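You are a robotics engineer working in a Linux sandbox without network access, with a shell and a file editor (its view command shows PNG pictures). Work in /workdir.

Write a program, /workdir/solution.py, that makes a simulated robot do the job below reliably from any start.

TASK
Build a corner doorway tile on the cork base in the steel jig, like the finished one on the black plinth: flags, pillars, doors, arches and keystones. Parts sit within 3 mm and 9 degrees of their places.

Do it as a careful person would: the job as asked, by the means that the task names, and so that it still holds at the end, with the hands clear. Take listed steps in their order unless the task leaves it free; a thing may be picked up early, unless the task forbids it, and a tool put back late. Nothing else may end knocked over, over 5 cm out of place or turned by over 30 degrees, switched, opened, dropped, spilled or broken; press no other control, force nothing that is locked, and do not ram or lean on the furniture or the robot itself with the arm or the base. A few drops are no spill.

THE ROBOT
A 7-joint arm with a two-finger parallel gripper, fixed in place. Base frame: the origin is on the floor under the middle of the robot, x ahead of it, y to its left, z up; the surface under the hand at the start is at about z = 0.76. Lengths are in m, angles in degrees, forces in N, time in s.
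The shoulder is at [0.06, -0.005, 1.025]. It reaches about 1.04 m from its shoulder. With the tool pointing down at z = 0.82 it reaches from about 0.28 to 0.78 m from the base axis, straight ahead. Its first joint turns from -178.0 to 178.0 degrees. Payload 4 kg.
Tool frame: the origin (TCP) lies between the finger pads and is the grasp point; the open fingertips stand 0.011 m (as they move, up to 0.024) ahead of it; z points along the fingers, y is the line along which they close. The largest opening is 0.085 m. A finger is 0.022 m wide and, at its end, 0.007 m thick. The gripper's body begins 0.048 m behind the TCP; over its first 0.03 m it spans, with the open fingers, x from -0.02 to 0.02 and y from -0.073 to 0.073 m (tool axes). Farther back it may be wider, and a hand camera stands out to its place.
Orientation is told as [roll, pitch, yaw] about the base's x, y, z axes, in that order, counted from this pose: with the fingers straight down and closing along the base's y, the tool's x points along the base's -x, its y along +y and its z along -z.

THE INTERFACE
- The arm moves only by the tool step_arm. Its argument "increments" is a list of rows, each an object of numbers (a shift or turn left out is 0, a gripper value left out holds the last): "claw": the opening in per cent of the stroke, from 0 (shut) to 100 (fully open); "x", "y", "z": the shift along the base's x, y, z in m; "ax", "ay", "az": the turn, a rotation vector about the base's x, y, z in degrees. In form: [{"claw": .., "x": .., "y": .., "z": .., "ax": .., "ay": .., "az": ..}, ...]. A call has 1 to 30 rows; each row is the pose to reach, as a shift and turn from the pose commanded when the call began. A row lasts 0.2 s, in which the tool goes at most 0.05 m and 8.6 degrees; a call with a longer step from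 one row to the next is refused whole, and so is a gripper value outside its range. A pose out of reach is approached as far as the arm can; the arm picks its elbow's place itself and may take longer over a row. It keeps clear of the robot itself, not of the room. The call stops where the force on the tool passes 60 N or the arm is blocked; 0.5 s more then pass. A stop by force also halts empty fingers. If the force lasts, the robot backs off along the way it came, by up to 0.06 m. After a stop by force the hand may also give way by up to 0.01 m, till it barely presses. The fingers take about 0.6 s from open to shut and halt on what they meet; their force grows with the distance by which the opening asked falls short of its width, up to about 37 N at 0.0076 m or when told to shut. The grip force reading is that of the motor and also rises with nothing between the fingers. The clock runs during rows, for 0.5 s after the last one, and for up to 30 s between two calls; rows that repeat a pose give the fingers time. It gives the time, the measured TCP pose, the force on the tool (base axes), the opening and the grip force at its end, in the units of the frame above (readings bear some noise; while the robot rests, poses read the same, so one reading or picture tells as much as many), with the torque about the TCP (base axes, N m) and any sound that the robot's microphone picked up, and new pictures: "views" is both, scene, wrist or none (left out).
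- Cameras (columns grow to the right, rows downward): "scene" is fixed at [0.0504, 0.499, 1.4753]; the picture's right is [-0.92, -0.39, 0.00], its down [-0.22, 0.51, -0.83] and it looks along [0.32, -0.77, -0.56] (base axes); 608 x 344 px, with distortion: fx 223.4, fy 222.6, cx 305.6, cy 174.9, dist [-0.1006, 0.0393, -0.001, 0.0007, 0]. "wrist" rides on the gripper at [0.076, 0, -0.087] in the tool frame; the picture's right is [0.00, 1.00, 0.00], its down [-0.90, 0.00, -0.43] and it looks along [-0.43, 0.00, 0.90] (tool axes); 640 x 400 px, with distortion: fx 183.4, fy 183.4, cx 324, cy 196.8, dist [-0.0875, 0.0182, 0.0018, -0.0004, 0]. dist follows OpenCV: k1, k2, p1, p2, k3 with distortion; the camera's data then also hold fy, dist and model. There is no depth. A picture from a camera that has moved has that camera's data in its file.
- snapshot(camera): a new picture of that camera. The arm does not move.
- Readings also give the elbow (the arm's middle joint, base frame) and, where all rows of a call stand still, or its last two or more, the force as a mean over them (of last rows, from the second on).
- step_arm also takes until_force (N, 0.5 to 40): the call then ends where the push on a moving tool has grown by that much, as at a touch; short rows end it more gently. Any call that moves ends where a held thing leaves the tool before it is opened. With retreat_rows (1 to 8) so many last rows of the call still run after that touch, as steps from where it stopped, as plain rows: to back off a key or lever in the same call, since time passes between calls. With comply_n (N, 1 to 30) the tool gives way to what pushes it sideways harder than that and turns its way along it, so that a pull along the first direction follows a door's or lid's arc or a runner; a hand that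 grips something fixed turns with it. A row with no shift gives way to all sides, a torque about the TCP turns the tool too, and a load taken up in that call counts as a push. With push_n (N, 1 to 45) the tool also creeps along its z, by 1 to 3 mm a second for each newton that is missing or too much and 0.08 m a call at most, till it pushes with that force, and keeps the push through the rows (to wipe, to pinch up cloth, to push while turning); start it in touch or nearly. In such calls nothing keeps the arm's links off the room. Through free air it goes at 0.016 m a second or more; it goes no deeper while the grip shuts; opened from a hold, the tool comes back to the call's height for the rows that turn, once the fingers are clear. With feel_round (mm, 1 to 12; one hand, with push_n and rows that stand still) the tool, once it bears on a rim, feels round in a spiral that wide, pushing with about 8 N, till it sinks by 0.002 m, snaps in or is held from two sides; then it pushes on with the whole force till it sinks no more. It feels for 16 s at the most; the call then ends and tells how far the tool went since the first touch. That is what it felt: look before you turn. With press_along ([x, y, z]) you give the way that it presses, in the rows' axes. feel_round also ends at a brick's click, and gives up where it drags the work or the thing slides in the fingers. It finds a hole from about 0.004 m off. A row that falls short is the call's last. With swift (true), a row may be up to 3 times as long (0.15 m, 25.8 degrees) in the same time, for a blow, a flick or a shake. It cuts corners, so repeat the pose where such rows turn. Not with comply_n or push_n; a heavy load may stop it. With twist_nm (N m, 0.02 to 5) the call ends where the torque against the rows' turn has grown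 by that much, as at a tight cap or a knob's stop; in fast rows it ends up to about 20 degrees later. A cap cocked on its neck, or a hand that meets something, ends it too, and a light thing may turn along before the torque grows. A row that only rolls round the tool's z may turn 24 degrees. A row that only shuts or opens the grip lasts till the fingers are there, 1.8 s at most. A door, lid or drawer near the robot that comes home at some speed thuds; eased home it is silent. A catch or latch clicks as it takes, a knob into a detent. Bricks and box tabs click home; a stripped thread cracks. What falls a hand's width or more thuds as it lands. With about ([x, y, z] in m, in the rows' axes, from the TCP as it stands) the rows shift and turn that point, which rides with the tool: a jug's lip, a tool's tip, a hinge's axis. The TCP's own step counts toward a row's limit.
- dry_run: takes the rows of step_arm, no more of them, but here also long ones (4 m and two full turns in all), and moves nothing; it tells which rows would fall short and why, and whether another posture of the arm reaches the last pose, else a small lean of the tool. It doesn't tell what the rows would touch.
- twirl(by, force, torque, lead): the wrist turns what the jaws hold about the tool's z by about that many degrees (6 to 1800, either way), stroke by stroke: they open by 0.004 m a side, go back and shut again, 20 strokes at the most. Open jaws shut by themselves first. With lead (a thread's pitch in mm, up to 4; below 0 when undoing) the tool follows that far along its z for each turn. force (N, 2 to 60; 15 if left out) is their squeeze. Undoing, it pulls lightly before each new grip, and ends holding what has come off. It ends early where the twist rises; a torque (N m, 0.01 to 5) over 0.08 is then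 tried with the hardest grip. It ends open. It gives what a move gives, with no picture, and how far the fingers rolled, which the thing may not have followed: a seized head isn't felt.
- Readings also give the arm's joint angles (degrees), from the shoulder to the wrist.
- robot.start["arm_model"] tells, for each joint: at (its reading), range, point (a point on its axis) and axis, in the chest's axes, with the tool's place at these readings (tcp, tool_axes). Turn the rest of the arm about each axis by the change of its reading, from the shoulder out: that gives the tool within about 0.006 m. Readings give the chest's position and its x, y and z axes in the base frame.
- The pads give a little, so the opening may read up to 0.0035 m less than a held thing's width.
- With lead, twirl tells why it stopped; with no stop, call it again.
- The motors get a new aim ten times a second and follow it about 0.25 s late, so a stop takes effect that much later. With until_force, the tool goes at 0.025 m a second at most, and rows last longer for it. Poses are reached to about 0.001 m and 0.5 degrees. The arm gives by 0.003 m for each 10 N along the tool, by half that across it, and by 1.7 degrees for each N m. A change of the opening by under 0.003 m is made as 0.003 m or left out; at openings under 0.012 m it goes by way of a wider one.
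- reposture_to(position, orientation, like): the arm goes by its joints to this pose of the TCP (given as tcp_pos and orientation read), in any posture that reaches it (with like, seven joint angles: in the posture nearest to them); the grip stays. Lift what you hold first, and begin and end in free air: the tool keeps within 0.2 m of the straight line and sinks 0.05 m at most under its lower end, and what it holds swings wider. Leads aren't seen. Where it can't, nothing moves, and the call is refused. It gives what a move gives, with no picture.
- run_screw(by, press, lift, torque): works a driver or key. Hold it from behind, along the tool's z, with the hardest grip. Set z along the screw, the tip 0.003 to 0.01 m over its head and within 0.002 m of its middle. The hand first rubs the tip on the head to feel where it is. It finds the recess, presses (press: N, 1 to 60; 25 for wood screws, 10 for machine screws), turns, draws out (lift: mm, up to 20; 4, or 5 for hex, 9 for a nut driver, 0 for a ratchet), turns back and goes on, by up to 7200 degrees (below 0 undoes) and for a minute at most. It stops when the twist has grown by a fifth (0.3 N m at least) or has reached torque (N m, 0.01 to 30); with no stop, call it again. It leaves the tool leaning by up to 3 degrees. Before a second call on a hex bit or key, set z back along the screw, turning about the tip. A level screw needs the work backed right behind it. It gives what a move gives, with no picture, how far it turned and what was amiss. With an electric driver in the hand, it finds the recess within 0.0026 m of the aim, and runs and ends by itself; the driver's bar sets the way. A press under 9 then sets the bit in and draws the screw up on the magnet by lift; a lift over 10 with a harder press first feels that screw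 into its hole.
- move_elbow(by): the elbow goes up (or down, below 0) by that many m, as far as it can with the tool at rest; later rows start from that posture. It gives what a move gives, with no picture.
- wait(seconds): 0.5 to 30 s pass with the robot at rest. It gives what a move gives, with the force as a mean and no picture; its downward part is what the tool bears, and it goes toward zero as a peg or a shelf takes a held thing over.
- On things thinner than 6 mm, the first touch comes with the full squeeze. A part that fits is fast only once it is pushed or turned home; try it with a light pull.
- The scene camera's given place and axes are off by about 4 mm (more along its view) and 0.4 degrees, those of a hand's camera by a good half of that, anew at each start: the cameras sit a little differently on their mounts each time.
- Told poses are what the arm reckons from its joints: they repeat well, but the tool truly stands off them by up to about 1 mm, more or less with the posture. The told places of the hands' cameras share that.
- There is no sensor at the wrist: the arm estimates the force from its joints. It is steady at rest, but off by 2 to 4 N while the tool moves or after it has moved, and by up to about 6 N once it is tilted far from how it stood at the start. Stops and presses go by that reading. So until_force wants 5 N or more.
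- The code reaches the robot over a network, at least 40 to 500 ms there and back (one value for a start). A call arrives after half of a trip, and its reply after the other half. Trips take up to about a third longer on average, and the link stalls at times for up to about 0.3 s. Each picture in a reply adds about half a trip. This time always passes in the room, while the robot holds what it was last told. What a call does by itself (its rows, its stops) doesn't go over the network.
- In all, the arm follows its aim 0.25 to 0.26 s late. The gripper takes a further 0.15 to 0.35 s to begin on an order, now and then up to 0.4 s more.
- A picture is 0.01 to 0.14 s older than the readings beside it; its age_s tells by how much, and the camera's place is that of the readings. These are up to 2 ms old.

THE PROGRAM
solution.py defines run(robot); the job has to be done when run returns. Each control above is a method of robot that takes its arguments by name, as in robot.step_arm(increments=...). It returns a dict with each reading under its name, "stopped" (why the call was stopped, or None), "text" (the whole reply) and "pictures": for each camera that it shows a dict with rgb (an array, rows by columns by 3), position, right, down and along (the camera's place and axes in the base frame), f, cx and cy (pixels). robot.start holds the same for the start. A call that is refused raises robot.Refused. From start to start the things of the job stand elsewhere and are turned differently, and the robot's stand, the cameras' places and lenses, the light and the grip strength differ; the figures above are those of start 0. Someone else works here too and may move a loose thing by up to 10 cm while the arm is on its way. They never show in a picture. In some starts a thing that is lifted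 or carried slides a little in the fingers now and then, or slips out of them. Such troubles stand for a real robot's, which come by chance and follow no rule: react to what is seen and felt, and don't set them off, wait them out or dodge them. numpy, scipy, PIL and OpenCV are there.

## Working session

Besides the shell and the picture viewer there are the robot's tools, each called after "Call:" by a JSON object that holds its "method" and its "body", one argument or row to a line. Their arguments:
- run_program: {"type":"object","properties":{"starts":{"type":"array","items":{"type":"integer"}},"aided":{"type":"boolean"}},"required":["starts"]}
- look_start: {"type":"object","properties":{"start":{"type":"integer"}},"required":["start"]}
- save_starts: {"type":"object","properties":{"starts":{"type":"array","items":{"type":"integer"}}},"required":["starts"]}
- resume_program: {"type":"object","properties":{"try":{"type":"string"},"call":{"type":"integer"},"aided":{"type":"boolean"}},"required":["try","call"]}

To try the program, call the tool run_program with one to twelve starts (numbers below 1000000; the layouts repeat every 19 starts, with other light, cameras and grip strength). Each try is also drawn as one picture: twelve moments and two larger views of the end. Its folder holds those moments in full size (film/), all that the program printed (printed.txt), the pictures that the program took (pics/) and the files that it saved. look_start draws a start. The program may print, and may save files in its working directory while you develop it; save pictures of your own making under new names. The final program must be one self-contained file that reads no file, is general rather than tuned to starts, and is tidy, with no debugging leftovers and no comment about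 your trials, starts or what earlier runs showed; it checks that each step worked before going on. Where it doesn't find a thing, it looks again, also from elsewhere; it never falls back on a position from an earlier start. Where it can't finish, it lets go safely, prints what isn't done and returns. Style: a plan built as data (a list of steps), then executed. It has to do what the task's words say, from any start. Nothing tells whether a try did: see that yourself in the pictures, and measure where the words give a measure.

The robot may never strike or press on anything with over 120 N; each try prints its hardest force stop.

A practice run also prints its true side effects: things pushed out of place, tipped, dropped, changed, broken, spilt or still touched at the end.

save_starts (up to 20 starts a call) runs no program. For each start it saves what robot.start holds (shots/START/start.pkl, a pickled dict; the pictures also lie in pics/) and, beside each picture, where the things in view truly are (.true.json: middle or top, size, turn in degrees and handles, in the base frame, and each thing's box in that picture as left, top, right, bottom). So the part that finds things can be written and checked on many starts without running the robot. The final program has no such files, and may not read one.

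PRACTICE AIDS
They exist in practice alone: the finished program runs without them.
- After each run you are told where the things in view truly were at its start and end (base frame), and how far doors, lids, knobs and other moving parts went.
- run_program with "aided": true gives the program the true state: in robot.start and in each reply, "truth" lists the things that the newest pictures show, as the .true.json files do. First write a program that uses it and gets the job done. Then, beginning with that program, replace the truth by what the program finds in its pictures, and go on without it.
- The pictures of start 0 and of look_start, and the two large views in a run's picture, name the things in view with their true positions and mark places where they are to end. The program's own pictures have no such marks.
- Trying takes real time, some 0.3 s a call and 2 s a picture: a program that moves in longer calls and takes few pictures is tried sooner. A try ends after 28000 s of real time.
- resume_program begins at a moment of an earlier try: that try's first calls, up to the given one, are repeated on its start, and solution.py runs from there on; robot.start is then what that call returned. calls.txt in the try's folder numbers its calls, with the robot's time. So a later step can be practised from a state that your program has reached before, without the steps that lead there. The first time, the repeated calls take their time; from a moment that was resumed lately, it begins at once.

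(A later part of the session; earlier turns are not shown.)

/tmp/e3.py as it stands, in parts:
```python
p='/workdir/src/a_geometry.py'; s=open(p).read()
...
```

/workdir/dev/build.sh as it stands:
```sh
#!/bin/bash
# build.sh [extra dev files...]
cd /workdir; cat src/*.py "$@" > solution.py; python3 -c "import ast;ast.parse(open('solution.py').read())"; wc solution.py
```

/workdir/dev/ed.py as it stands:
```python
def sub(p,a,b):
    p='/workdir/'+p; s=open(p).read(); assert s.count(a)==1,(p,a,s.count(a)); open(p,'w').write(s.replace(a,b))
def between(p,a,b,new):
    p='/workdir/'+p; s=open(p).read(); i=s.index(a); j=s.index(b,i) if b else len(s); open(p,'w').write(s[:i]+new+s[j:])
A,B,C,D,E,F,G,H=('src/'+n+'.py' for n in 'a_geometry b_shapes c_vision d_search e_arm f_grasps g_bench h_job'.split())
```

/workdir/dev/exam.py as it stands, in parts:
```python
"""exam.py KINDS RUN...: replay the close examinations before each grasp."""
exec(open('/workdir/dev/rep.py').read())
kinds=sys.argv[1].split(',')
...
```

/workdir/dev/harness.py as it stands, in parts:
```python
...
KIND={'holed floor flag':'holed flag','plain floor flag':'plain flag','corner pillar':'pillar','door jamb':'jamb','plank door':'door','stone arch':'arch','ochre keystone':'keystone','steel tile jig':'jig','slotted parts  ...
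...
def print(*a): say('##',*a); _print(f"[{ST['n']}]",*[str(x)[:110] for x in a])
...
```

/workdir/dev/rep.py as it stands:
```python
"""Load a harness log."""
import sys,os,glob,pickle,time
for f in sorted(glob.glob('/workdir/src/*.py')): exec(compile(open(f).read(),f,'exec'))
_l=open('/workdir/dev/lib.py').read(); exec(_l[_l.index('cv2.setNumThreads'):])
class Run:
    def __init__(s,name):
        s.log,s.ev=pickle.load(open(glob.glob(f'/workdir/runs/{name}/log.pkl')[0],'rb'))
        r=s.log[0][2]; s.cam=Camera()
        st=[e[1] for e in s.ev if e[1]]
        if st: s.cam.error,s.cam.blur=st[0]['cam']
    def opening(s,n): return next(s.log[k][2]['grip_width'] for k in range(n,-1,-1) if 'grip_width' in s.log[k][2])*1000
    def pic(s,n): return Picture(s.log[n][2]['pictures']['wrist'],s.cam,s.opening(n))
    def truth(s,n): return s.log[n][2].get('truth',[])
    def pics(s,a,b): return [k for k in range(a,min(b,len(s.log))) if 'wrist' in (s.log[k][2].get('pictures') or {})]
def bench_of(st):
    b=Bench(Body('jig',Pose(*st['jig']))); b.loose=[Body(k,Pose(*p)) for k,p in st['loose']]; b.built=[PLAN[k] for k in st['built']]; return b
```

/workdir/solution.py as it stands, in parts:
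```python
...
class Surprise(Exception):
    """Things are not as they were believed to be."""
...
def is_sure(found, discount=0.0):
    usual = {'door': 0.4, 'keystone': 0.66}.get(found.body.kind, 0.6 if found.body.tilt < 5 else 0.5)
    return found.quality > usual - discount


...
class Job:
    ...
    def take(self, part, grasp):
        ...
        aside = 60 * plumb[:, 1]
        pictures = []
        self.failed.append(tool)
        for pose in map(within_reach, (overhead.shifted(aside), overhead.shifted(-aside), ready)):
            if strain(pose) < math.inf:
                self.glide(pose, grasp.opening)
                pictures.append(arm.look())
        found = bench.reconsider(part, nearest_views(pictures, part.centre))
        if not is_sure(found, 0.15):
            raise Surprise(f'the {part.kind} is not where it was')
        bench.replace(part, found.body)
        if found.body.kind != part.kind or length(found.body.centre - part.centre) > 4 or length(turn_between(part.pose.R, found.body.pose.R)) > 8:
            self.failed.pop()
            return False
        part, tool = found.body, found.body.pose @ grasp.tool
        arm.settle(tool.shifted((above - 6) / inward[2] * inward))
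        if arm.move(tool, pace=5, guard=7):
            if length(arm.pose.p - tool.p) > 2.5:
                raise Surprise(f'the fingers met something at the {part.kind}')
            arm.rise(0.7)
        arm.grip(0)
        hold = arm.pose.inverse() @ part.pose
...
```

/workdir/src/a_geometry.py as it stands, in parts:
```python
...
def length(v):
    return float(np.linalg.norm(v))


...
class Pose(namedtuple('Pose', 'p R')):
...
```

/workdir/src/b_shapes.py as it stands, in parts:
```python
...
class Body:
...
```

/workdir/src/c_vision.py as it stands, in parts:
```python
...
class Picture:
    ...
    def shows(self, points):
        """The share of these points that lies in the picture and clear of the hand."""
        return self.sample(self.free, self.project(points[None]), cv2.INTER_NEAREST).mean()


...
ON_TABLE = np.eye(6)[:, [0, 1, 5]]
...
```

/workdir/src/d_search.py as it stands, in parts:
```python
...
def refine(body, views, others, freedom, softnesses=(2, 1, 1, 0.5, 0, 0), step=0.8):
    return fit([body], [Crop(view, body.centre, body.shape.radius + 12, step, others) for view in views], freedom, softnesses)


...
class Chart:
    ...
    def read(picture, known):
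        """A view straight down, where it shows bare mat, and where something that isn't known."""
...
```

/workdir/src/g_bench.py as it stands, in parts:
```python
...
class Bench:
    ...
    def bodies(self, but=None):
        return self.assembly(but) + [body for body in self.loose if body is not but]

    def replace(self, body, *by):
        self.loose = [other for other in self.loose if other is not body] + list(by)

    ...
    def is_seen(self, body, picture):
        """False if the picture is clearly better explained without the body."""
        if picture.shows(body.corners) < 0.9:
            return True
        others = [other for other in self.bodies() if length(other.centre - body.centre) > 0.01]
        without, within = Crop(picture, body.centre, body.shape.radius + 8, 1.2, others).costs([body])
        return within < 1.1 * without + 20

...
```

Call:
{"method": "run_program", "body": {
  "starts": [380,381,382,383,384,385,386,387,388,389,390,391],
  "aided": true
}}

```text
start 380: the program ran to its end; ended at 853 s after 404 calls; force stops 0; side effects: none; picture: runs/023_start380/film.png
truly, at the start (base frame, m): holed floor flag middle [0.737, -0.218, 0.764], turned -71.0 degrees; holed floor flag middle [0.372, -0.244, 0.764], turned 50.0 degrees; holed floor flag middle [0.651, -0.204, 0.764], turned -179.0 degrees; plain floor flag middle [0.445, -0.176, 0.764], turned -29.0 degrees; corner pillar middle [0.288, -0.418, 0.798], turned 59.0 degrees; door jamb middle [0.421, -0.369, 0.788], turned -46.0 degrees; door jamb middle [0.315, -0.385, 0.788], turned 18.0 degrees; plank door middle [0.38, -0.479, 0.795], turned -174.0 degrees; plank door middle [0.375, -0.437, 0.795], turned -174.0 degrees; stone arch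 middle [0.625, -0.089, 0.774], turned 121.0 degrees; stone arch middle [0.259, -0.355, 0.774], turned 82.0 degrees; ochre keystone middle [0.591, -0.175, 0.768], turned -66.0 degrees; ochre keystone middle [0.665, -0.317, 0.768], turned -60.0 degrees; finished sample tile middle [0.728, -0.056, 0.818], turned -135.0 degrees; steel tile jig middle [0.527, -0.286, 0.777], turned -135.0 degrees; open tile box middle [0.887, -0.109, 0.777], turned -135.0 degrees
truly, at the end (base frame, m): holed floor flag middle [0.554, -0.286, 0.776], turned -135.0 degrees; holed floor flag middle [0.527, -0.259, 0.776], turned -43.0 degrees; holed floor flag middle [0.527, -0.314, 0.776], turned 135.0 degrees; plain floor flag middle [0.5, -0.286, 0.776], turned -135.0 degrees; corner pillar middle [0.567, -0.286, 0.819], turned -135.0 degrees; door jamb middle [0.527, -0.327, 0.809], turned -134.0 degrees; door jamb middle [0.527, -0.246, 0.809], turned 135.0 degrees; plank door middle [0.547, -0.267, 0.811], turned 135.0 degrees; stone arch middle [0.541, -0.312, 0.843], turned -135.0 degrees; stone arch middle [0.542, -0.26, 0.843], turned 135.0 degrees; ochre keystone middle [0.547, -0.306, 0.853], turned 45.0 degrees; ochre keystone middle [0.548, -0.266, 0.853], turned 135.0 degrees; steel tile jig middle [0.527, -0.286, 0.777], turned -135.0 degrees; rough plaster cast middle [0.608, -0.396, 0.766], turned -135.0 degrees; slotted parts holder middle [0.378, -0.457, 0.769], turned -174.0 degrees; stirring rod middle [0.594, -0.488, 0.763], turned -45.0 degrees
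[404] The tile is built.
calls 404 sim 852s real 1050s cpu 94s feels 1
TRUTH all seated | peak force 8

start 381: the program ran to its end; ended at 688 s after 390 calls; force stops 0; side effects: none; picture: runs/023_start381/film.png
truly, at the start (base frame, m): holed floor flag middle [0.534, -0.145, 0.764], turned -102.0 degrees; holed floor flag middle [0.419, -0.24, 0.764], turned -73.0 degrees; holed floor flag middle [0.676, -0.164, 0.764], turned 103.0 degrees; plain floor flag middle [0.58, -0.022, 0.764], turned -27.0 degrees; corner pillar middle [0.47, -0.165, 0.798], turned 75.0 degrees; door jamb middle [0.294, -0.296, 0.788], turned -108.0 degrees; door jamb middle [0.309, -0.528, 0.788], turned -168.0 degrees; plank door middle [0.378, -0.427, 0.795], turned -137.0 degrees; plank door middle [0.349, -0.397, 0.795], turned -137.0 degrees; stone arch middle [0.439, -0.362, 0.774], turned 77.0 degrees; stone arch middle [0.219, -0.414, 0.774], turned 62.0 degrees; ochre keystone middle [0.574, -0.095, 0.768], turned -175.0 degrees; ochre keystone middle [0.356, -0.293, 0.768], turned 81.0 degrees
truly, at the end (base frame, m): holed floor flag middle [0.527, -0.259, 0.776], turned -45.0 degrees; holed floor flag middle [0.527, -0.314, 0.776], turned 135.0 degrees; holed floor flag middle [0.554, -0.286, 0.776], turned -136.0 degrees; plain floor flag middle [0.5, -0.286, 0.776], turned -135.0 degrees; corner pillar middle [0.567, -0.287, 0.819], turned -135.0 degrees; door jamb middle [0.527, -0.327, 0.809], turned -135.0 degrees; door jamb middle [0.527, -0.246, 0.809], turned 135.0 degrees; plank door middle [0.547, -0.266, 0.811], turned -45.0 degrees; stone arch middle [0.541, -0.313, 0.843], turned -135.0 degrees; stone arch middle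 [0.542, -0.26, 0.843], turned 135.0 degrees; ochre keystone middle [0.547, -0.266, 0.853], turned 135.0 degrees; ochre keystone middle [0.547, -0.307, 0.853], turned 45.0 degrees; steel tile jig middle [0.527, -0.286, 0.777], turned -135.0 degrees; slotted parts holder middle [0.364, -0.412, 0.769], turned -137.0 degrees; rough plaster cast middle [0.608, -0.396, 0.766], turned -135.0 degrees; stirring rod middle [0.594, -0.488, 0.763], turned -45.0 degrees
[390] The tile is built.
calls 390 sim 688s real 957s cpu 99s feels 2
TRUTH all seated | peak force 6

start 382: the program ran to its end; ended at 660 s after 389 calls; force stops 0; side effects: none; picture: runs/023_start382/film.png
truly, at the start (base frame, m): holed floor flag middle [0.356, -0.612, 0.764], turned 57.0 degrees; holed floor flag middle [0.206, -0.648, 0.764], turned -3.0 degrees; holed floor flag middle [0.294, -0.478, 0.764], turned -90.0 degrees; plain floor flag middle [0.132, -0.407, 0.764], turned -107.0 degrees; corner pillar middle [-0.186, -0.417, 0.798], turned -101.0 degrees; door jamb middle [0.013, -0.539, 0.788], turned -44.0 degrees; door jamb middle [0.224, -0.527, 0.788], turned -150.0 degrees; plank door middle [-0.104, -0.505, 0.795], turned 172.0 degrees; plank door middle [-0.098, -0.464, 0.795], turned 172.0 degrees; stone arch middle [0.001, -0.398, 0.774], turned -46.0 degrees; stone arch middle [0.069, -0.392, 0.774], turned 116.0 degrees; ochre keystone middle [0.215, -0.588, 0.768], turned 110.0 degrees; ochre keystone middle [0.298, -0.552, 0.768], turned -63.0 degrees; steel tile jig middle [0.12, -0.525, 0.777], turned -180.0 degrees; finished sample tile middle [0.425, -0.505, 0.818], turned -180.0 degrees; rough plaster cast middle [0.1, -0.66, 0.766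], turned -180.0 degrees
truly, at the end (base frame, m): holed floor flag middle [0.139, -0.544, 0.776], turned -179.0 degrees; holed floor flag middle [0.101, -0.544, 0.776], turned 90.0 degrees; holed floor flag middle [0.139, -0.506, 0.776], turned -91.0 degrees; plain floor flag middle [0.101, -0.506, 0.776], turned 179.0 degrees; corner pillar middle [0.148, -0.554, 0.819], turned 180.0 degrees; door jamb middle [0.148, -0.497, 0.809], turned 90.0 degrees; door jamb middle [0.091, -0.553, 0.809], turned -179.0 degrees; plank door middle [0.12, -0.553, 0.811], turned 180.0 degrees; plank door middle [0.148, -0.526, 0.811], turned -90.0 degrees; stone arch middle [0.149, -0.517, 0.843], turned 90.0 degrees; stone arch middle [0.112, -0.554, 0.843], turned -180.0 degrees; ochre keystone middle [0.12, -0.553, 0.853], turned -180.0 degrees; ochre keystone middle [0.149, -0.525, 0.853], turned -91.0 degrees; steel tile jig middle [0.12, -0.525, 0.777], turned 180.0 degrees; rough plaster cast middle [0.1, -0.66, 0.766], turned -180.0 degrees; slotted parts holder middle [-0.101, -0.484, 0.769], turned 173.0 degrees
[389] The tile is built.
calls 389 sim 660s real 967s cpu 132s feels 2
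TRUTH all seated | peak force 7

start 383: the program ran to its end; ended at 1023 s after 550 calls; force stops 0; side effects: none; picture: runs/023_start383/film.png
truly, at the start (base frame, m): holed floor flag middle [0.556, -0.18, 0.764], turned 38.0 degrees; holed floor flag middle [0.464, -0.203, 0.764], turned -60.0 degrees; holed floor flag middle [0.299, -0.276, 0.764], turned -88.0 degrees; plain floor flag middle [0.606, -0.252, 0.764], turned -3.0 degrees; corner pillar middle [0.405, -0.16, 0.798], turned 176.0 degrees; door jamb middle [0.147, -0.41, 0.788], turned -73.0 degrees; door jamb middle [0.225, -0.288, 0.788], turned -95.0 degrees; plank door middle [0.228, -0.477, 0.795], turned -155.0 degrees; plank door middle [0.21, -0.439, 0.795], turned -155.0 degrees; stone arch middle [0.503, -0.083, 0.774], turned 19.0 degrees; stone arch middle [0.322, -0.399, 0.774], turned -126.0 degrees; ochre keystone middle [0.231, -0.366, 0.768], turned 165.0 degrees; ochre keystone middle [0.649, -0.209, 0.768], turned 130.0 degrees; steel tile jig middle [0.421, -0.322, 0.777], turned -135.0 degrees; slotted parts holder middle [0.219, -0.458, 0.769], turned -155.0 degrees; rough plaster cast middle [0.502, -0.431, 0.766], turned -135.0 degrees
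truly, at the end (base frame, m): holed floor flag middle [0.448, -0.323, 0.776], turned -131.0 degrees; holed floor flag middle [0.421, -0.295, 0.776], turned -45.0 degrees; holed floor flag middle [0.42, -0.349, 0.776], turned 136.0 degrees; plain floor flag middle [0.394, -0.322, 0.776], turned -135.0 degrees; corner pillar middle [0.461, -0.322, 0.819], turned -136.0 degrees; door jamb middle [0.421, -0.281, 0.809], turned 135.0 degrees; door jamb middle [0.42, -0.362, 0.809], turned -135.0 degrees; plank door middle [0.441, -0.301, 0.811], turned -45.0 degrees; plank door middle [0.44, -0.342, 0.811], turned -135.0 degrees; stone arch middle [0.435, -0.296, 0.843], turned 135.0 degrees; stone arch middle [0.435, -0.348, 0.843], turned -135.0 degrees; ochre keystone middle [0.44, -0.342, 0.853], turned -135.0 degrees; ochre keystone middle [0.441, -0.302, 0.853], turned 135.0 degrees; steel tile jig middle [0.421, -0.322, 0.777], turned -135.0 degrees; rough plaster cast middle [0.502, -0.431, 0.766], turned -135.0 degrees; slotted parts holder middle [0.218, -0.458, 0.769], turned -153.0 degrees
[87] first jamb flag: stopped in row 18: the held thing left the tool; the commanded pose is now the measured one
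[88] first jamb flag: the holed flag is not in the fingers as it should be
[410] second arch: the arch is not in the fingers as it should be
[550] The tile is built.
calls 550 sim 1022s real 1272s cpu 149s feels 1
TRUTH all seated | peak force 9

start 384: the program ran to its end; ended at 792 s after 463 calls; force stops 0; side effects: none; picture: runs/023_start384/film.png
truly, at the start (base frame, m): holed floor flag middle [0.724, -0.259, 0.764], turned 5.0 degrees; holed floor flag middle [0.644, -0.203, 0.764], turned 178.0 degrees; holed floor flag middle [0.572, -0.166, 0.764], turned -5.0 degrees; plain floor flag middle [0.577, -0.081, 0.764], turned -119.0 degrees; corner pillar middle [0.499, -0.15, 0.798], turned 147.0 degrees; door jamb middle [0.315, -0.291, 0.788], turned 86.0 degrees; door jamb middle [0.284, -0.527, 0.788], turned -62.0 degrees; plank door middle [0.348, -0.452, 0.795], turned -110.0 degrees; plank door middle [0.309, -0.437, 0.795], turned -110.0 degrees; stone arch middle [0.215, -0.499, 0.774], turned 147.0 degrees; stone arch middle [0.245, -0.381, 0.774], turned -91.0 degrees; ochre keystone middle [0.386, -0.204, 0.768], turned -109.0 degrees; ochre keystone middle [0.642, -0.359, 0.768], turned 33.0 degrees; steel tile jig middle [0.492, -0.322, 0.777], turned -135.0 degrees; rough plaster cast middle [0.573, -0.431, 0.766], turned -135.0 degrees; slotted parts holder middle [0.328, -0.445, 0.769], turned -110.0 degrees
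truly, at the end (base frame, m): holed floor flag middle [0.491, -0.348, 0.776], turned 135.0 degrees; holed floor flag middle [0.519, -0.321, 0.776], turned -135.0 degrees; holed floor flag middle [0.491, -0.295, 0.776], turned -45.0 degrees; plain floor flag middle [0.465, -0.322, 0.776], turned -135.0 degrees; corner pillar middle [0.532, -0.322, 0.819], turned -131.0 degrees; door jamb middle [0.491, -0.362, 0.809], turned -139.0 degrees; door jamb middle [0.491, -0.281, 0.809], turned 135.0 degrees; plank door middle [0.512, -0.343, 0.811], turned -135.0 degrees; stone arch middle [0.506, -0.296, 0.843], turned 135.0 degrees; stone arch middle [0.506, -0.348, 0.843], turned -135.0 degrees; ochre keystone middle [0.512, -0.301, 0.853], turned -44.0 degrees; ochre keystone middle [0.512, -0.342, 0.853], turned 46.0 degrees; steel tile jig middle [0.491, -0.322, 0.777], turned -135.0 degrees; slotted parts holder middle [0.328, -0.445, 0.769], turned -110.0 degrees; rough plaster cast middle [0.573, -0.431, 0.766], turned -135.0 degrees; stirring rod middle [0.559, -0.523, 0.763], turned -45.0 degrees
[78] inner flag: a loose part has moved
[463] The tile is built.
calls 463 sim 792s real 1060s cpu 123s feels 1
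TRUTH all seated | peak force 9

start 385: the program ran to its end; ended at 997 s after 532 calls; force stops 0; side effects: none; picture: runs/023_start385/film.png
truly, at the start (base frame, m): holed floor flag middle [0.457, -0.651, 0.764], turned -7.0 degrees; holed floor flag middle [0.361, -0.643, 0.764], turned -161.0 degrees; holed floor flag middle [0.382, -0.435, 0.764], turned -99.0 degrees; plain floor flag middle [0.424, -0.56, 0.764], turned -107.0 degrees; corner pillar middle [0.01, -0.405, 0.798], turned -155.0 degrees; door jamb middle [-0.101, -0.361, 0.788], turned -178.0 degrees; door jamb middle [0.122, -0.375, 0.788], turned -70.0 degrees; plank door middle [0.046, -0.51, 0.795], turned 144.0 degrees; plank door middle [0.071, -0.477, 0.795], turned 144.0 degrees; stone arch middle [0.231, -0.401, 0.774], turned 163.0 degrees; stone arch middle [0.07, -0.378, 0.774], turned -102.0 degrees; ochre keystone middle [0.16, -0.414, 0.768], turned 76.0 degrees; ochre keystone middle [0.478, -0.592, 0.768], turned -136.0 degrees; slotted parts holder middle [0.058, -0.494, 0.769], turned 144.0 degrees; single doorway tile middle [-0.075, -0.63, 0.789], turned 180.0 degrees; steel tile jig middle [0.27, -0.525, 0.777], turned 180.0 degrees
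truly, at the end (base frame, m): holed floor flag middle [0.289, -0.544, 0.776], turned 180.0 degrees; holed floor flag middle [0.289, -0.506, 0.776], turned -91.0 degrees; holed floor flag middle [0.251, -0.544, 0.776], turned 90.0 degrees; plain floor flag middle [0.251, -0.506, 0.776], turned -180.0 degrees; corner pillar middle [0.299, -0.554, 0.819], turned 180.0 degrees; door jamb middle [0.299, -0.497, 0.809], turned 90.0 degrees; door jamb middle [0.242, -0.554, 0.809], turned 180.0 degrees; plank door middle [0.27, -0.554, 0.811], turned 180.0 degrees; stone arch middle [0.262, -0.554, 0.843], turned 180.0 degrees; stone arch middle [0.299, -0.518, 0.843], turned 90.0 degrees; ochre keystone middle [0.271, -0.555, 0.853], turned 180.0 degrees; ochre keystone middle [0.3, -0.526, 0.853], turned 90.0 degrees; steel tile jig middle [0.27, -0.525, 0.777], turned -180.0 degrees; rough plaster cast middle [0.25, -0.66, 0.766], turned 180.0 degrees; slotted parts holder middle [0.058, -0.493, 0.769], turned 144.0 degrees; stirring rod middle [0.175, -0.715, 0.763], turned -90.0 degrees
[268] first jamb: a loose part has moved
[532] The tile is built.
calls 532 sim 996s real 1247s cpu 124s feels 8
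TRUTH all seated | peak force 9

start 386: the program ran to its end; ended at 1021 s after 578 calls; force stops 0; side effects: none; picture: runs/023_start386/film.png
truly, at the start (base frame, m): holed floor flag middle [0.428, -0.386, 0.764], turned -133.0 degrees; holed floor flag middle [0.215, -0.401, 0.764], turned -167.0 degrees; holed floor flag middle [0.28, -0.391, 0.764], turned -123.0 degrees; plain floor flag middle [0.36, -0.408, 0.764], turned -6.0 degrees; corner pillar middle [0.429, -0.562, 0.798], turned 61.0 degrees; door jamb middle [-0.088, -0.406, 0.788], turned 163.0 degrees; door jamb middle [0.358, -0.499, 0.788], turned 129.0 degrees; plank door middle [0.043, -0.55, 0.795], turned 170.0 degrees; plank door middle [0.05, -0.509, 0.795], turned 170.0 degrees; stone arch middle [0.089, -0.437, 0.774], turned -20.0 degrees; stone arch middle [0.105, -0.389, 0.774], turned -177.0 degrees; ochre keystone middle [0.366, -0.351, 0.768], turned 57.0 degrees; steel tile jig middle [0.27, -0.525, 0.777], turned 180.0 degrees; finished sample tile middle [0.575, -0.505, 0.818], turned 180.0 degrees; slotted parts holder middle [0.046, -0.529, 0.769], turned 170.0 degrees; rough plaster cast middle [0.25, -0.66, 0.766], turned 180.0 degrees
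truly, at the end (base frame, m): holed floor flag middle [0.289, -0.506, 0.776], turned -91.0 degrees; holed floor flag middle [0.289, -0.544, 0.776], turned 180.0 degrees; holed floor flag middle [0.251, -0.544, 0.776], turned 90.0 degrees; plain floor flag middle [0.251, -0.506, 0.776], turned 180.0 degrees; corner pillar middle [0.298, -0.553, 0.819], turned 179.0 degrees; door jamb middle [0.241, -0.553, 0.809], turned -180.0 degrees; door jamb middle [0.299, -0.497, 0.809], turned 90.0 degrees; plank door middle [0.27, -0.554, 0.811], turned -180.0 degrees; stone arch middle [0.262, -0.553, 0.843], turned -180.0 degrees; stone arch middle [0.299, -0.517, 0.843], turned 90.0 degrees; ochre keystone middle [0.298, -0.525, 0.853], turned 90.0 degrees; ochre keystone middle [0.27, -0.553, 0.853], turned 0.0 degrees; steel tile jig middle [0.27, -0.525, 0.777], turned 180.0 degrees; rough plaster cast middle [0.25, -0.66, 0.766], turned 180.0 degrees; slotted parts holder middle [0.047, -0.529, 0.769], turned 171.0 degrees; stirring rod middle [0.175, -0.715, 0.763], turned -90.0 degrees
[65] inner flag: stopped in row 7: the held thing left the tool; the commanded pose is now the measured one
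[171] second jamb flag: stopped in row 10: the held thing left the tool; the commanded pose is now the measured one
[276] regrasp corner pillar
[578] The tile is built.
calls 578 sim 1021s real 1238s cpu 159s feels 1
TRUTH all seated | peak force 9

start 387: the program ran to its end; ended at 795 s after 433 calls; force stops 0; side effects: none; picture: runs/023_start387/film.png
truly, at the start (base frame, m): holed floor flag middle [0.33, -0.447, 0.764], turned -155.0 degrees; holed floor flag middle [0.328, -0.615, 0.764], turned -3.0 degrees; holed floor flag middle [0.264, -0.406, 0.764], turned -124.0 degrees; plain floor flag middle [0.403, -0.546, 0.764], turned 152.0 degrees; corner pillar middle [-0.046, -0.59, 0.798], turned 131.0 degrees; door jamb middle [0.404, -0.402, 0.788], turned 106.0 degrees; door jamb middle [0.202, -0.408, 0.788], turned -152.0 degrees; plank door middle [-0.027, -0.509, 0.795], turned 155.0 degrees; plank door middle [-0.009, -0.471, 0.795], turned 155.0 degrees; stone arch middle [0.082, -0.443, 0.774], turned -85.0 degrees; stone arch middle [0.073, -0.522, 0.774], turned -138.0 degrees; ochre keystone middle [0.135, -0.425, 0.768], turned 171.0 degrees; ochre keystone middle [0.447, -0.656, 0.768], turned -156.0 degrees; steel tile jig middle [0.22, -0.525, 0.777], turned -180.0 degrees; slotted parts holder middle [-0.018, -0.49, 0.769], turned 155.0 degrees
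truly, at the end (base frame, m): holed floor flag middle [0.239, -0.506, 0.776], turned -90.0 degrees; holed floor flag middle [0.239, -0.544, 0.776], turned -179.0 degrees; holed floor flag middle [0.201, -0.544, 0.776], turned 90.0 degrees; plain floor flag middle [0.201, -0.506, 0.776], turned 179.0 degrees; corner pillar middle [0.248, -0.554, 0.819], turned 180.0 degrees; door jamb middle [0.248, -0.497, 0.809], turned 90.0 degrees; door jamb middle [0.192, -0.554, 0.809], turned 180.0 degrees; stone arch middle [0.212, -0.554, 0.843], turned 180.0 degrees; stone arch middle [0.249, -0.517, 0.843], turned 90.0 degrees; ochre keystone middle [0.22, -0.554, 0.853], turned -180.0 degrees; ochre keystone middle [0.249, -0.525, 0.853], turned 90.0 degrees; steel tile jig middle [0.22, -0.525, 0.777], turned -180.0 degrees; rough plaster cast middle [0.2, -0.66, 0.766], turned -180.0 degrees; slotted parts holder middle [-0.018, -0.491, 0.769], turned 154.0 degrees; stirring rod middle [0.125, -0.715, 0.763], turned -90.0 degrees; finished sample tile middle [0.525, -0.505, 0.818], turned -180.0 degrees
[281] first arch: the fingers met something at the arch
[433] The tile is built.
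calls 433 sim 795s real 1028s cpu 120s feels 1
TRUTH all seated | peak force 11

start 388: the program ran to its end; ended at 655 s after 405 calls; force stops 0; side effects: none; picture: runs/023_start388/film.png
truly, at the start (base frame, m): holed floor flag middle [0.611, -0.221, 0.764], turned 152.0 degrees; holed floor flag middle [0.378, -0.452, 0.764], turned -14.0 degrees; holed floor flag middle [0.671, -0.302, 0.764], turned -146.0 degrees; plain floor flag middle [0.52, -0.114, 0.764], turned 92.0 degrees; corner pillar middle [0.218, -0.44, 0.798], turned 53.0 degrees; door jamb middle [0.409, -0.196, 0.788], turned 136.0 degrees; door jamb middle [0.19, -0.396, 0.788], turned 42.0 degrees; plank door middle [0.339, -0.364, 0.795], turned -119.0 degrees; plank door middle [0.302, -0.343, 0.795], turned -119.0 degrees; stone arch middle [0.316, -0.481, 0.774], turned 165.0 degrees; stone arch middle [0.344, -0.233, 0.774], turned -2.0 degrees; ochre keystone middle [0.545, -0.201, 0.768], turned 14.0 degrees; ochre keystone middle [0.409, -0.39, 0.768], turned -164.0 degrees; slotted parts holder middle [0.32, -0.353, 0.769], turned -119.0 degrees; steel tile jig middle [0.492, -0.322, 0.777], turned -135.0 degrees; single doorway tile middle [0.322, -0.64, 0.789], turned -135.0 degrees
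truly, at the end (base frame, m): holed floor flag middle [0.492, -0.349, 0.776], turned 135.0 degrees; holed floor flag middle [0.491, -0.295, 0.776], turned -45.0 degrees; holed floor flag middle [0.519, -0.322, 0.776], turned -135.0 degrees; plain floor flag middle [0.465, -0.321, 0.776], turned -136.0 degrees; corner pillar middle [0.532, -0.322, 0.819], turned -135.0 degrees; door jamb middle [0.492, -0.362, 0.809], turned -136.0 degrees; door jamb middle [0.491, -0.281, 0.809], turned 135.0 degrees; plank door middle [0.512, -0.342, 0.811], turned -136.0 degrees; plank door middle [0.511, -0.301, 0.811], turned -45.0 degrees; stone arch middle [0.505, -0.296, 0.843], turned 136.0 degrees; stone arch middle [0.506, -0.347, 0.843], turned -135.0 degrees; ochre keystone middle [0.512, -0.301, 0.853], turned -45.0 degrees; ochre keystone middle [0.513, -0.342, 0.853], turned -135.0 degrees; steel tile jig middle [0.492, -0.322, 0.777], turned -135.0 degrees; slotted parts holder middle [0.32, -0.353, 0.769], turned -119.0 degrees; rough plaster cast middle [0.573, -0.431, 0.766], turned -135.0 degrees
[405] The tile is built.
calls 405 sim 655s real 984s cpu 99s feels 2
TRUTH all seated | peak force 9

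start 389: the program ran to its end; ended at 822 s after 511 calls; force stops 0; side effects: none; picture: runs/023_start389/film.png
truly, at the start (base frame, m): holed floor flag middle [0.322, -0.534, 0.764], turned 78.0 degrees; holed floor flag middle [0.322, -0.455, 0.764], turned -52.0 degrees; holed floor flag middle [0.405, -0.497, 0.764], turned -166.0 degrees; plain floor flag middle [0.433, -0.7, 0.764], turned 142.0 degrees; corner pillar middle [-0.132, -0.501, 0.798], turned -55.0 degrees; door jamb middle [0.395, -0.615, 0.788], turned -80.0 degrees; door jamb middle [0.123, -0.492, 0.788], turned 148.0 degrees; plank door middle [-0.02, -0.569, 0.795], turned 176.0 degrees; plank door middle [-0.017, -0.528, 0.795], turned 176.0 degrees; stone arch middle [0.154, -0.423, 0.774], turned 42.0 degrees; stone arch middle [0.037, -0.452, 0.774], turned -126.0 degrees; ochre keystone middle [0.219, -0.467, 0.768], turned 168.0 degrees; ochre keystone middle [0.317, -0.612, 0.768], turned 50.0 degrees; steel tile jig middle [0.22, -0.575, 0.777], turned 180.0 degrees; finished sample tile middle [0.525, -0.555, 0.818], turned 180.0 degrees; slotted parts holder middle [-0.018, -0.549, 0.769], turned 176.0 degrees
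truly, at the end (base frame, m): holed floor flag middle [0.201, -0.594, 0.776], turned 90.0 degrees; holed floor flag middle [0.239, -0.556, 0.776], turned -90.0 degrees; holed floor flag middle [0.239, -0.594, 0.776], turned -180.0 degrees; plain floor flag middle [0.2, -0.556, 0.776], turned -180.0 degrees; corner pillar middle [0.248, -0.603, 0.819], turned 180.0 degrees; door jamb middle [0.248, -0.546, 0.809], turned 90.0 degrees; door jamb middle [0.191, -0.604, 0.809], turned 180.0 degrees; plank door middle [0.22, -0.604, 0.811], turned -180.0 degrees; plank door middle [0.249, -0.575, 0.811], turned -90.0 degrees; stone arch middle [0.211, -0.604, 0.843], turned -180.0 degrees; stone arch middle [0.248, -0.567, 0.843], turned 90.0 degrees; ochre keystone middle [0.219, -0.604, 0.853], turned -180.0 degrees; ochre keystone middle [0.248, -0.575, 0.853], turned 90.0 degrees; steel tile jig middle [0.22, -0.575, 0.777], turned -180.0 degrees; rough plaster cast middle [0.2, -0.71, 0.766], turned 180.0 degrees; slotted parts holder middle [-0.018, -0.548, 0.769], turned 175.0 degrees
[95] inner flag: a loose part has moved
[347] first arch: stopped in row 10: the held thing left the tool; the commanded pose is now the measured one
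[511] The tile is built.
calls 511 sim 822s real 1118s cpu 141s feels 1
TRUTH all seated | peak force 6

start 390: the program ran to its end; ended at 640 s after 388 calls; force stops 0; side effects: none; picture: runs/023_start390/film.png
truly, at the start (base frame, m): holed floor flag middle [0.097, -0.504, 0.764], turned -135.0 degrees; holed floor flag middle [0.414, -0.404, 0.764], turned -76.0 degrees; holed floor flag middle [0.33, -0.64, 0.764], turned -153.0 degrees; plain floor flag middle [0.155, -0.41, 0.764], turned 174.0 degrees; corner pillar middle [0.285, -0.405, 0.798], turned 137.0 degrees; door jamb middle [-0.043, -0.476, 0.788], turned 66.0 degrees; door jamb middle [0.34, -0.465, 0.788], turned -38.0 degrees; plank door middle [0.012, -0.57, 0.795], turned -179.0 degrees; plank door middle [0.011, -0.528, 0.795], turned -179.0 degrees; stone arch middle [0.395, -0.477, 0.774], turned 75.0 degrees; stone arch middle [-0.153, -0.431, 0.774], turned 91.0 degrees; ochre keystone middle [0.164, -0.36, 0.768], turned -176.0 degrees; ochre keystone middle [0.209, -0.367, 0.768], turned -59.0 degrees; slotted parts holder middle [0.012, -0.549, 0.769], turned -179.0 degrees; single doorway tile middle [-0.125, -0.63, 0.789], turned 180.0 degrees; grey floor tile middle [-0.21, -0.63, 0.764], turned -175.0 degrees
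truly, at the end (base frame, m): holed floor flag middle [0.201, -0.544, 0.776], turned 90.0 degrees; holed floor flag middle [0.239, -0.544, 0.776], turned -179.0 degrees; holed floor flag middle [0.238, -0.506, 0.776], turned -90.0 degrees; plain floor flag middle [0.201, -0.506, 0.776], turned -180.0 degrees; corner pillar middle [0.248, -0.553, 0.819], turned 180.0 degrees; door jamb middle [0.248, -0.497, 0.809], turned 90.0 degrees; door jamb middle [0.191, -0.553, 0.809], turned -180.0 degrees; plank door middle [0.249, -0.525, 0.811], turned -90.0 degrees; stone arch middle [0.212, -0.554, 0.843], turned 179.0 degrees; stone arch middle [0.248, -0.517, 0.843], turned 90.0 degrees; ochre keystone middle [0.249, -0.525, 0.853], turned 90.0 degrees; ochre keystone middle [0.221, -0.554, 0.853], turned -1.0 degrees; steel tile jig middle [0.22, -0.525, 0.777], turned -180.0 degrees; rough plaster cast middle [0.2, -0.66, 0.766], turned 180.0 degrees; slotted parts holder middle [0.012, -0.548, 0.769], turned -179.0 degrees; stirring rod middle [0.125, -0.715, 0.763], turned -90.0 degrees
[388] The tile is built.
calls 388 sim 640s real 898s cpu 96s feels 2
TRUTH all seated | peak force 8

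start 391: the program ran to its end; ended at 743 s after 428 calls; force stops 0; side effects: none; picture: runs/023_start391/film.png
truly, at the start (base frame, m): holed floor flag middle [0.481, -0.187, 0.764], turned 14.0 degrees; holed floor flag middle [0.421, -0.282, 0.764], turned 116.0 degrees; holed floor flag middle [0.646, -0.299, 0.764], turned 0.0 degrees; plain floor flag middle [0.754, -0.248, 0.764], turned 33.0 degrees; corner pillar middle [0.72, -0.305, 0.798], turned -113.0 degrees; door jamb middle [0.384, -0.412, 0.788], turned -25.0 degrees; door jamb middle [0.28, -0.45, 0.788], turned -139.0 degrees; plank door middle [0.39, -0.543, 0.795], turned -162.0 degrees; plank door middle [0.377, -0.503, 0.795], turned -162.0 degrees; stone arch middle [0.256, -0.63, 0.774], turned 122.0 degrees; stone arch middle [0.218, -0.499, 0.774], turned -94.0 degrees; ochre keystone middle [0.323, -0.387, 0.768], turned 41.0 degrees; ochre keystone middle [0.443, -0.224, 0.768], turned 146.0 degrees; slotted parts holder middle [0.383, -0.523, 0.769], turned -162.0 degrees; single doorway tile middle [0.357, -0.675, 0.789], turned -135.0 degrees; grey floor tile middle [0.297, -0.735, 0.764], turned -130.0 degrees
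truly, at the end (base frame, m): holed floor flag middle [0.527, -0.33, 0.776], turned -45.0 degrees; holed floor flag middle [0.526, -0.384, 0.776], turned 135.0 degrees; holed floor flag middle [0.554, -0.357, 0.776], turned -135.0 degrees; plain floor flag middle [0.5, -0.357, 0.776], turned -135.0 degrees; corner pillar middle [0.567, -0.357, 0.819], turned -135.0 degrees; door jamb middle [0.527, -0.397, 0.809], turned -135.0 degrees; door jamb middle [0.527, -0.317, 0.809], turned 135.0 degrees; plank door middle [0.547, -0.338, 0.811], turned 135.0 degrees; plank door middle [0.547, -0.378, 0.811], turned -135.0 degrees; stone arch middle [0.542, -0.332, 0.843], turned 135.0 degrees; stone arch middle [0.541, -0.383, 0.843], turned -136.0 degrees; ochre keystone middle [0.548, -0.337, 0.853], turned 135.0 degrees; ochre keystone middle [0.547, -0.377, 0.853], turned -135.0 degrees; steel tile jig middle [0.527, -0.357, 0.777], turned -135.0 degrees; rough plaster cast middle [0.608, -0.467, 0.766], turned -135.0 degrees; slotted parts holder middle [0.383, -0.522, 0.769], turned -162.0 degrees
[428] The tile is built.
calls 428 sim 743s real 1148s cpu 214s feels 1
TRUTH all seated | peak force 9
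```

```bash
cd /workdir && grep -E "FEEL|==|hold|PRESS|##" runs/023_start385/diag.txt | cut -c1-200 | head -70; echo; awk -F'[][ ]' '$2>=268 && $2<=345' runs/023_start387/diag.txt | grep -v " sits " | cut -c1-230; grep survey runs/023_start391/diag.txt | cut -c1-200
```

```text
[50 71s] == inner flag 0.1s at [-154.   34.    4.] r 668 up [0. 0. 1.] slack 7 direct lean 0
[60 120s]   took w 36.9 hold-nominal [-0.4  0.  -0.3]
[62 125s]   hold CHANGED [ 0.3 -2.2] 3.2 to seat [ 0.9 -1.6 26.9] truth d [ 1.1  1.1 -1.7] yaw -0.2 tilt 0
[68 149s]   FEEL 1.5 from [-0.  -0.5  3. ] went [ 0.4 -0.2  0.2] 18s
[77 163s] == first jamb flag 0.1s at [-113.  -90.    4.] r 541 up [0. 0. 1.] slack 7 direct lean 0
[89 184s]   took w 37.2 hold-nominal [-0.3 -0.   0.3]
[91 191s]   hold same [-0. -0.] -0.0 to seat [ 0.4 -0.8 32.9] truth d [0.4 1.1 1. ] yaw 0.0 tilt 0
[97 202s]   FEEL 1.5 from [ 0.1  0.6 18.5] went [-0.7  0.3 17. ] 6s
[105 215s] == second jamb flag 0.7s at [-91. 117.   4.] r 710 up [0. 0. 1.] slack 7 turn: close [1. 0. 0.] slants 0 0 -> up [0. 0. 1.] at [-150.  -30.    4.]
[117 233s]   took w 36.9 hold-nominal [-0.1  0.  -0.4]
[119 236s]   hold CHANGED [ 0.  -1.4] 0.5 to seat [131.8   9.9   3.5] truth d [ 0.2  1.7 -0.1] yaw -0.1 tilt 0
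[123 242s] == second jamb flag 0.1s at [-150.  -30.    4.] r 612 up [0. 0. 1.] slack 7 direct lean 0
[135 257s]   took w 36.9 hold-nominal [ 0.1 -0.   0.4]
[137 261s]   hold same [0. 0.] 0.0 to seat [ 0.6 -1.1 32.1] truth d [-0.2  0.7  1.1] yaw 0.6 tilt 0
[142 284s]   FEEL 1.5 from [-0.8 -0.2 18.2] went [ 0.3 -0.7 18.3] 19s
[152 298s] == corner flag 0.2s at [-187.  125.    4.] r 762 up [0. 0. 1.] slack 7 turn: close [1. 0. 0.] slants 20 20 -> up [0. 0. 1.] at [-150.  -30.    4.]
[162 315s]   took w 36.9 hold-nominal [0.6 0.  0.2]
[164 319s]   hold same [0. 0.] 0.0 to seat [132.2  48.9   1.4] truth d [ 0.7 -0.2  0.9] yaw -0.3 tilt 0
[168 325s] == corner flag 0.1s at [-150.  -30.    4.] r 612 up [0. 0. 1.] slack 7 direct lean 0
[179 341s]   took w 36.9 hold-nominal [-0.   0.  -0.8]
[181 346s]   hold same [-0. -0.] 0.0 to seat [-0.5  0.  33. ] truth d [1.9 0.8 1.1] yaw -0.4 tilt 1
[188 358s]   FEEL 1.5 from [-0.4 -0.7 19.4] went [ 1.   1.  11.7] 6s
[191 360s]   hold same [0. 0.] 0.0 to seat [ 0.2 -0.6 32.6] truth d [1.4 0.2 0.7] yaw 0.0 tilt 0
[197 385s]   FEEL 2.0 from [-0.8 -0.1 18.3] went [ 0.1 -0.  12.3] 19s
[206 398s] == corner pillar 0.1s at [ 260. -120.   38.] r 409 up [0. 0. 1.] slack 7 direct lean 0
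[215 414s]   took w 18.6 hold-nominal [0.4 0.  0.5]
[218 423s]   hold same [-0.  0.] -0.0 to seat [ 0.  -0.2 29.3] truth d [1.  0.3 1.2] yaw 0.0 tilt 0
[228 440s] == first jamb 0.1s at [ 148. -150.   28.] r 381 up [0. 0. 1.] slack 7 direct lean 0
[240 458s]   took w 19.4 hold-nominal [ 1.   0.  -0.1]
[242 463s]   hold CHANGED [-1.8 -2.1] -3.2 to seat [ 0.  -0.8 30.9] truth d [ 1.4  0.1 -1.9] yaw -0.5 tilt 0
[249 474s]   FEEL 1.5 from [ 0.5  0.  12.2] went [0.1 0.5 8.1] 4s
[252 477s]   hold same [0. 0.] -0.0 to seat [ 0.2 -0.4 30. ] truth d [ 1.   0.8 -1.9] yaw -0.1 tilt 3
[259 502s]   FEEL 2.0 from [0.3 0.8 2.5] went [ 0.6 -0.7  0.6] 18s
[268 517s] ## first jamb: a loose part has moved
[308 573s] == second jamb 0.1s at [ 372. -164.   28.] r 396 up [0. 0. 1.] slack 7 direct lean 0
[318 604s]   took w 19.4 hold-nominal [-0.4  0.   0.2]
[321 615s]   hold CHANGED [-1.1 -2. ] -1.9 to seat [ 0.6 -0.6 31. ] truth d [ 0.5  1.6 -1.8] yaw -0.8 tilt 0
[326 639s]   FEEL 1.5 from [-0.4 -0.3  2.5] went [ 0.3 -0.2  0.3] 18s
[335 655s] == first door 0.1s at [200. -48.  35.] r 477 up [0. 0. 1.] slack 7 direct lean 0
[345 671s]   took w 6.1 hold-nominal [-0.4  0.   0.7]
[347 677s]   hold same [-0. -0.] 0.0 to seat [ 1.1 -0.5 93.1] truth d [-0.7  0.8  0.8] yaw -0.2 tilt 0
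[360 699s] == second door 0.1s at [224. -15.  35.] r 511 up [0. 0. 1.] slack 7 direct lean 0
[370 715s]   took w 6.1 hold-nominal [-0.2  0.   0.2]
[372 722s]   hold same [-0.  0.] -0.0 to seat [ 0.1 -1.2 92.2] truth d [0.8 1.1 1.1] yaw 0.1 tilt 0
[385 745s] == first arch 0.1s at [  39. -123.   14.] r 437 up [0. 0. 1.] slack 7 direct lean 0
[397 762s]   took w 18.6 hold-nominal [ 0.3  0.  -1. ]
[399 766s]   hold CHANGED [ 0.5 -1.4] 1.7 to seat [ 1.1 -0.3 46.3] truth d [-0.8  0.5 -0.9] yaw -0.1 tilt 1
[412 786s] == second arch 0.1s at [ 297. -155.   14.] r 381 up [0. 0. 1.] slack 7 direct lean 0
[424 806s]   took w 18.6 hold-nominal [-0.4 -0.   0. ]
[427 814s]   hold same [-0. -0.] 0.0 to seat [ 0.2  0.9 44.5] truth d [0.1 1.1 0.5] yaw -0.4 tilt 0
[441 836s] == first keystone 0.1s at [ 111. -111.    8.] r 426 up [0. 0. 1.] slack 7 direct lean 0
[450 850s]   took w 21.3 hold-nominal [ 0.1  0.  -0.3]
[452 855s]   hold CHANGED [-1.4 -0. ] -5.9 to seat [ 0.2 -0.3 28.6] truth d [0.3 0.3 0.9] yaw -0.8 tilt 1
[465 874s] == second keystone 1.3s at [-208.   66.    8.] r 725 up [0. 0. 1.] slack 7 turn: close [1. 0. 0.] slants 20 70 -> up [0. 1. 0.] at [-150. -120.   10.]
[470 887s]   took w 17.5 hold-nominal [-0.1  0.   0.9]
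[473 899s]   hold same [ 0. -0.] 0.0 to seat [121.3 120.9 -15.2] truth d [-0.3  0.1  0.2] yaw 179.3 tilt 90
[477 907s] == second keystone 0.4s at [-150. -120.   10.] r 542 up [0. 1. 0.] slack 7 turn: close [1. 0. 0.] slants 50 40 -> up [0. 0. 1.] at [-150.  -90.    8.]
[490 927s]   took w 17.5 hold-nominal [ 0.8  0.  -0.5]
[492 932s]   hold CHANGED [-0.8 -0.4] -1.1 to seat [121.4  90.1 -68.1] truth d [0.5 0.9 0. ] yaw 180.0 tilt 0
[496 938s] == second keystone 0.1s at [-150.  -90.    8.] r 565 up [0. 0. 1.] slack 7 direct lean 0
[508 955s]   took w 20.9 hold-nominal [-0.5  0.   0.7]
[510 960s]   hold CHANGED [-2.2  0.3] -8.8 to seat [-0.5  0.1 28.9] truth d [ 0.3 -0.2  2. ] yaw 0.6 tilt 0
[532 996s] ## The tile is built.

[268 503s]   jig q 0.79 [-0.1 -0.3 -0.2] 0.1 z -0.3
[270 506s] == first arch 0.1s at [146.  -4.  14.] r 522 up [0. 0. 1.] slack 7 direct lean 0
[276 517s]   examine q 0.53 moved [-0.3 -0.3  0. ] 0.2 truth d [-10.3 -50.2   0.6] yaw 5.1 tilt 0
[281 524s] ## first arch: the fingers met something at the arch
[313 564s]   jig q 0.83 [0.2 0.2 0. ] -0.0 z 0.0
[313 564s]     id keystone q 0.82 g 5722 [-226.  130.    8.] [0. 0. 1.]
[313 564s]     id keystone q 0.83 g 5361 [  85. -100.    8.] [0. 0. 1.]
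[313 564s]     id arch q 0.81 g 9364 [138. -82.  13.] [0. 0. 1.]
[321 583s]   jig q 0.81 [-0.1  0.2 -0.1] 0.0 z -0.1
[321 583s]   suspects [158.  50.  10.] [ 0. 36. 37.] [-10.  -6.  26.] [50. 30. 13.] [-49.  28.  12.] [ -5. -29.  23.]
[321 583s]     id arch q 0.81 g 9519 [155.  48.  13.] [0. 0. 1.]
[321 583s] survey 20s cpu missing [] built 9 cam [ 1.  -2.5  8.9 -0.2  0.  -0.1] 0.80 []
[321 583s] == first arch 0.1s at [138. -82.  13.] r 444 up [0. 0. 1.] slack 7 direct lean 0
[327 606s]     id arch q 0.76 g 7247 [138. -82.  13.] [0. 0. 1.]
[327 606s]   examine q 0.77 moved [-0.4  0.1  0. ] 0.2 truth d [-0.9  0.   0.6] yaw -0.3 tilt 0
[330 611s]   took w 18.9 hold-nominal [ 0.3 -0.  -0.3]
[332 616s]   jig q 0.82 [ 0.1 -0.2  0.1] 0.0 z 0.0
[332 616s]   hold same [0. 0.] 0.0 to seat [ 0.1  0.1 44.8] truth d [-1.4 -0.2  0.8] yaw -0.1 tilt 0
[340 629s]   jig q 0.81 [ 0.   0.3 -0.2] 0.1 z -0.2
[343 635s] == second arch 0.1s at [155.  47.  14.] r 573 up [0. 0. 1.] slack 7 direct lean 0
[50 71s] survey 158s cpu missing [] built 0 cam [-0.   0.6  3.6 -0.1  0.1  0. ] 0.80 []
```

```bash
cd /workdir && export OMP_NUM_THREADS=1 OPENBLAS_NUM_THREADS=1 && cat > /tmp/t4.py <<'E'
exec(open('/workdir/dev/rep.py').read())
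out=[]
for name in sys.argv[1:]:
    R=Run(name)
    for e in R.ev:
        if e[0]!='examine': continue
        st=e[1]; b=bench_of(st); got=Body(e[2][0],Pose(*e[2][1])); part=min(b.loose,key=lambda x:length(x.centre-got.centre))
        b.replace(part,got); ns=R.pics(0,st['n']+1)[-3:]; p=R.pic(ns[-1])
        q=refine(got,[p],b.bodies(but=got),ON_TABLE,()).quality
        T=[t for t in R.truth(ns[-1]) if KIND.get(t['name'])==got.kind]
        d=min([length(np.array(t['centre'])*1000-got.centre) for t in T] or [999])
        out.append((round(q,2),name,st['n'],got.kind,round(got.tilt),round(float(p.shows(got.corners)),2),b.is_seen(got,p),round(d,1)))
    del R
for o in sorted(out)[:14]: print(o)
print(len(out),'least shown',sorted(o[5] for o in out)[:8])
E
(python3 /tmp/t4.py $(cd runs; ls -d 023_*) > /tmp/x1.txt &  python3 /tmp/t4.py $(cd runs; ls -d 022_* 018_*) > /tmp/x2.txt; wait); cat /tmp/x1.txt /tmp/x2.txt
```

```text
(np.float32(-4.15), '023_start387', 276, 'arch', 0, 1.0, np.False_, 51.2)
(np.float32(-2.61), '023_start383', 404, 'arch', 0, 1.0, np.False_, 52.2)
(np.float32(0.26), '023_start388', 267, 'door', 0, 1.0, np.True_, 1.5)
(np.float32(0.31), '023_start387', 254, 'door', 0, 1.0, np.True_, 1.4)
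(np.float32(0.34), '023_start385', 366, 'door', 0, 1.0, np.True_, 1.6)
(np.float32(0.34), '023_start390', 261, 'door', 0, 1.0, np.True_, 0.8)
(np.float32(0.35), '023_start384', 337, 'door', 0, 1.0, np.True_, 0.6)
(np.float32(0.36), '023_start381', 269, 'door', 0, 1.0, np.True_, 1.3)
(np.float32(0.36), '023_start386', 433, 'door', 0, 1.0, np.True_, 0.6)
(np.float32(0.36), '023_start389', 314, 'door', 0, 1.0, np.True_, 0.6)
(np.float32(0.39), '023_start391', 294, 'door', 0, 1.0, np.True_, 1.3)
(np.float32(0.44), '023_start381', 241, 'door', 0, 1.0, np.True_, 1.7)
(np.float32(0.44), '023_start385', 341, 'door', 0, 1.0, np.True_, 1.4)
(np.float32(0.44), '023_start390', 235, 'door', 0, 1.0, np.True_, 0.9)
182 least shown [0.8, 0.84, 0.86, 0.89, 0.89, 0.9, 0.9, 0.91]
(np.float32(-4.74), '022_start342', 486, 'door', 90, 0.9, np.False_, 86.1)
(np.float32(-1.2), '022_start348', 503, 'arch', 0, 1.0, np.False_, 49.1)
(np.float32(-0.21), '022_start348', 415, 'door', 0, 1.0, np.False_, 40.6)
(np.float32(-0.18), '022_start342', 416, 'door', 0, 1.0, np.False_, 39.0)
(np.float32(0.21), '018_start318', 552, 'door', 0, 1.0, np.True_, 18.2)
(np.float32(0.29), '018_start314', 438, 'door', 0, 1.0, np.True_, 1.4)
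(np.float32(0.3), '018_start328', 523, 'door', 90, 1.0, np.True_, 0.5)
(np.float32(0.32), '022_start354', 425, 'door', 0, 1.0, np.True_, 0.8)
(np.float32(0.33), '018_start329', 485, 'door', 0, 1.0, np.True_, 1.4)
(np.float32(0.34), '018_start316', 437, 'door', 0, 1.0, np.True_, 1.1)
(np.float32(0.34), '018_start320', 562, 'door', 0, 1.0, np.True_, 1.4)
(np.float32(0.34), '018_start329', 460, 'door', 0, 1.0, np.True_, 1.1)
(np.float32(0.34), '022_start348', 372, 'door', 0, 1.0, np.True_, 1.8)
(np.float32(0.35), '018_start318', 439, 'door', 0, 1.0, np.True_, 1.4)
335 least shown [0.2, 0.35, 0.5, 0.56, 0.6, 0.64, 0.7, 0.71]
```

```bash
cd /workdir && export OMP_NUM_THREADS=1 OPENBLAS_NUM_THREADS=1 && cat > /tmp/e4.py <<'E'
exec(open('/workdir/dev/ed.py').read())
sub(H,'''        if not is_sure(found, 0.15):
            raise Surprise(f'the {part.kind} is not where it was')
        bench.replace(part, found.body)
''','''        if not is_sure(found, 0.15):
            raise Surprise(f'the {part.kind} is not where it was')
        bench.replace(part, found.body)
        if not bench.is_seen(found.body, pictures[-1]):
            raise Surprise(f'the {part.kind} has just been moved')
''')
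E
python3 /tmp/e4.py; dev/build.sh dev/harness.py; python3 -c "import runpy;runpy.run_path('solution.py')" && echo ok; df -h /workdir | tail -1; du -sh runs
```

```text
  1928  10905 105483 solution.py
ok
/dev/vda        252G   20G   62G  25% /
15G	runs
```

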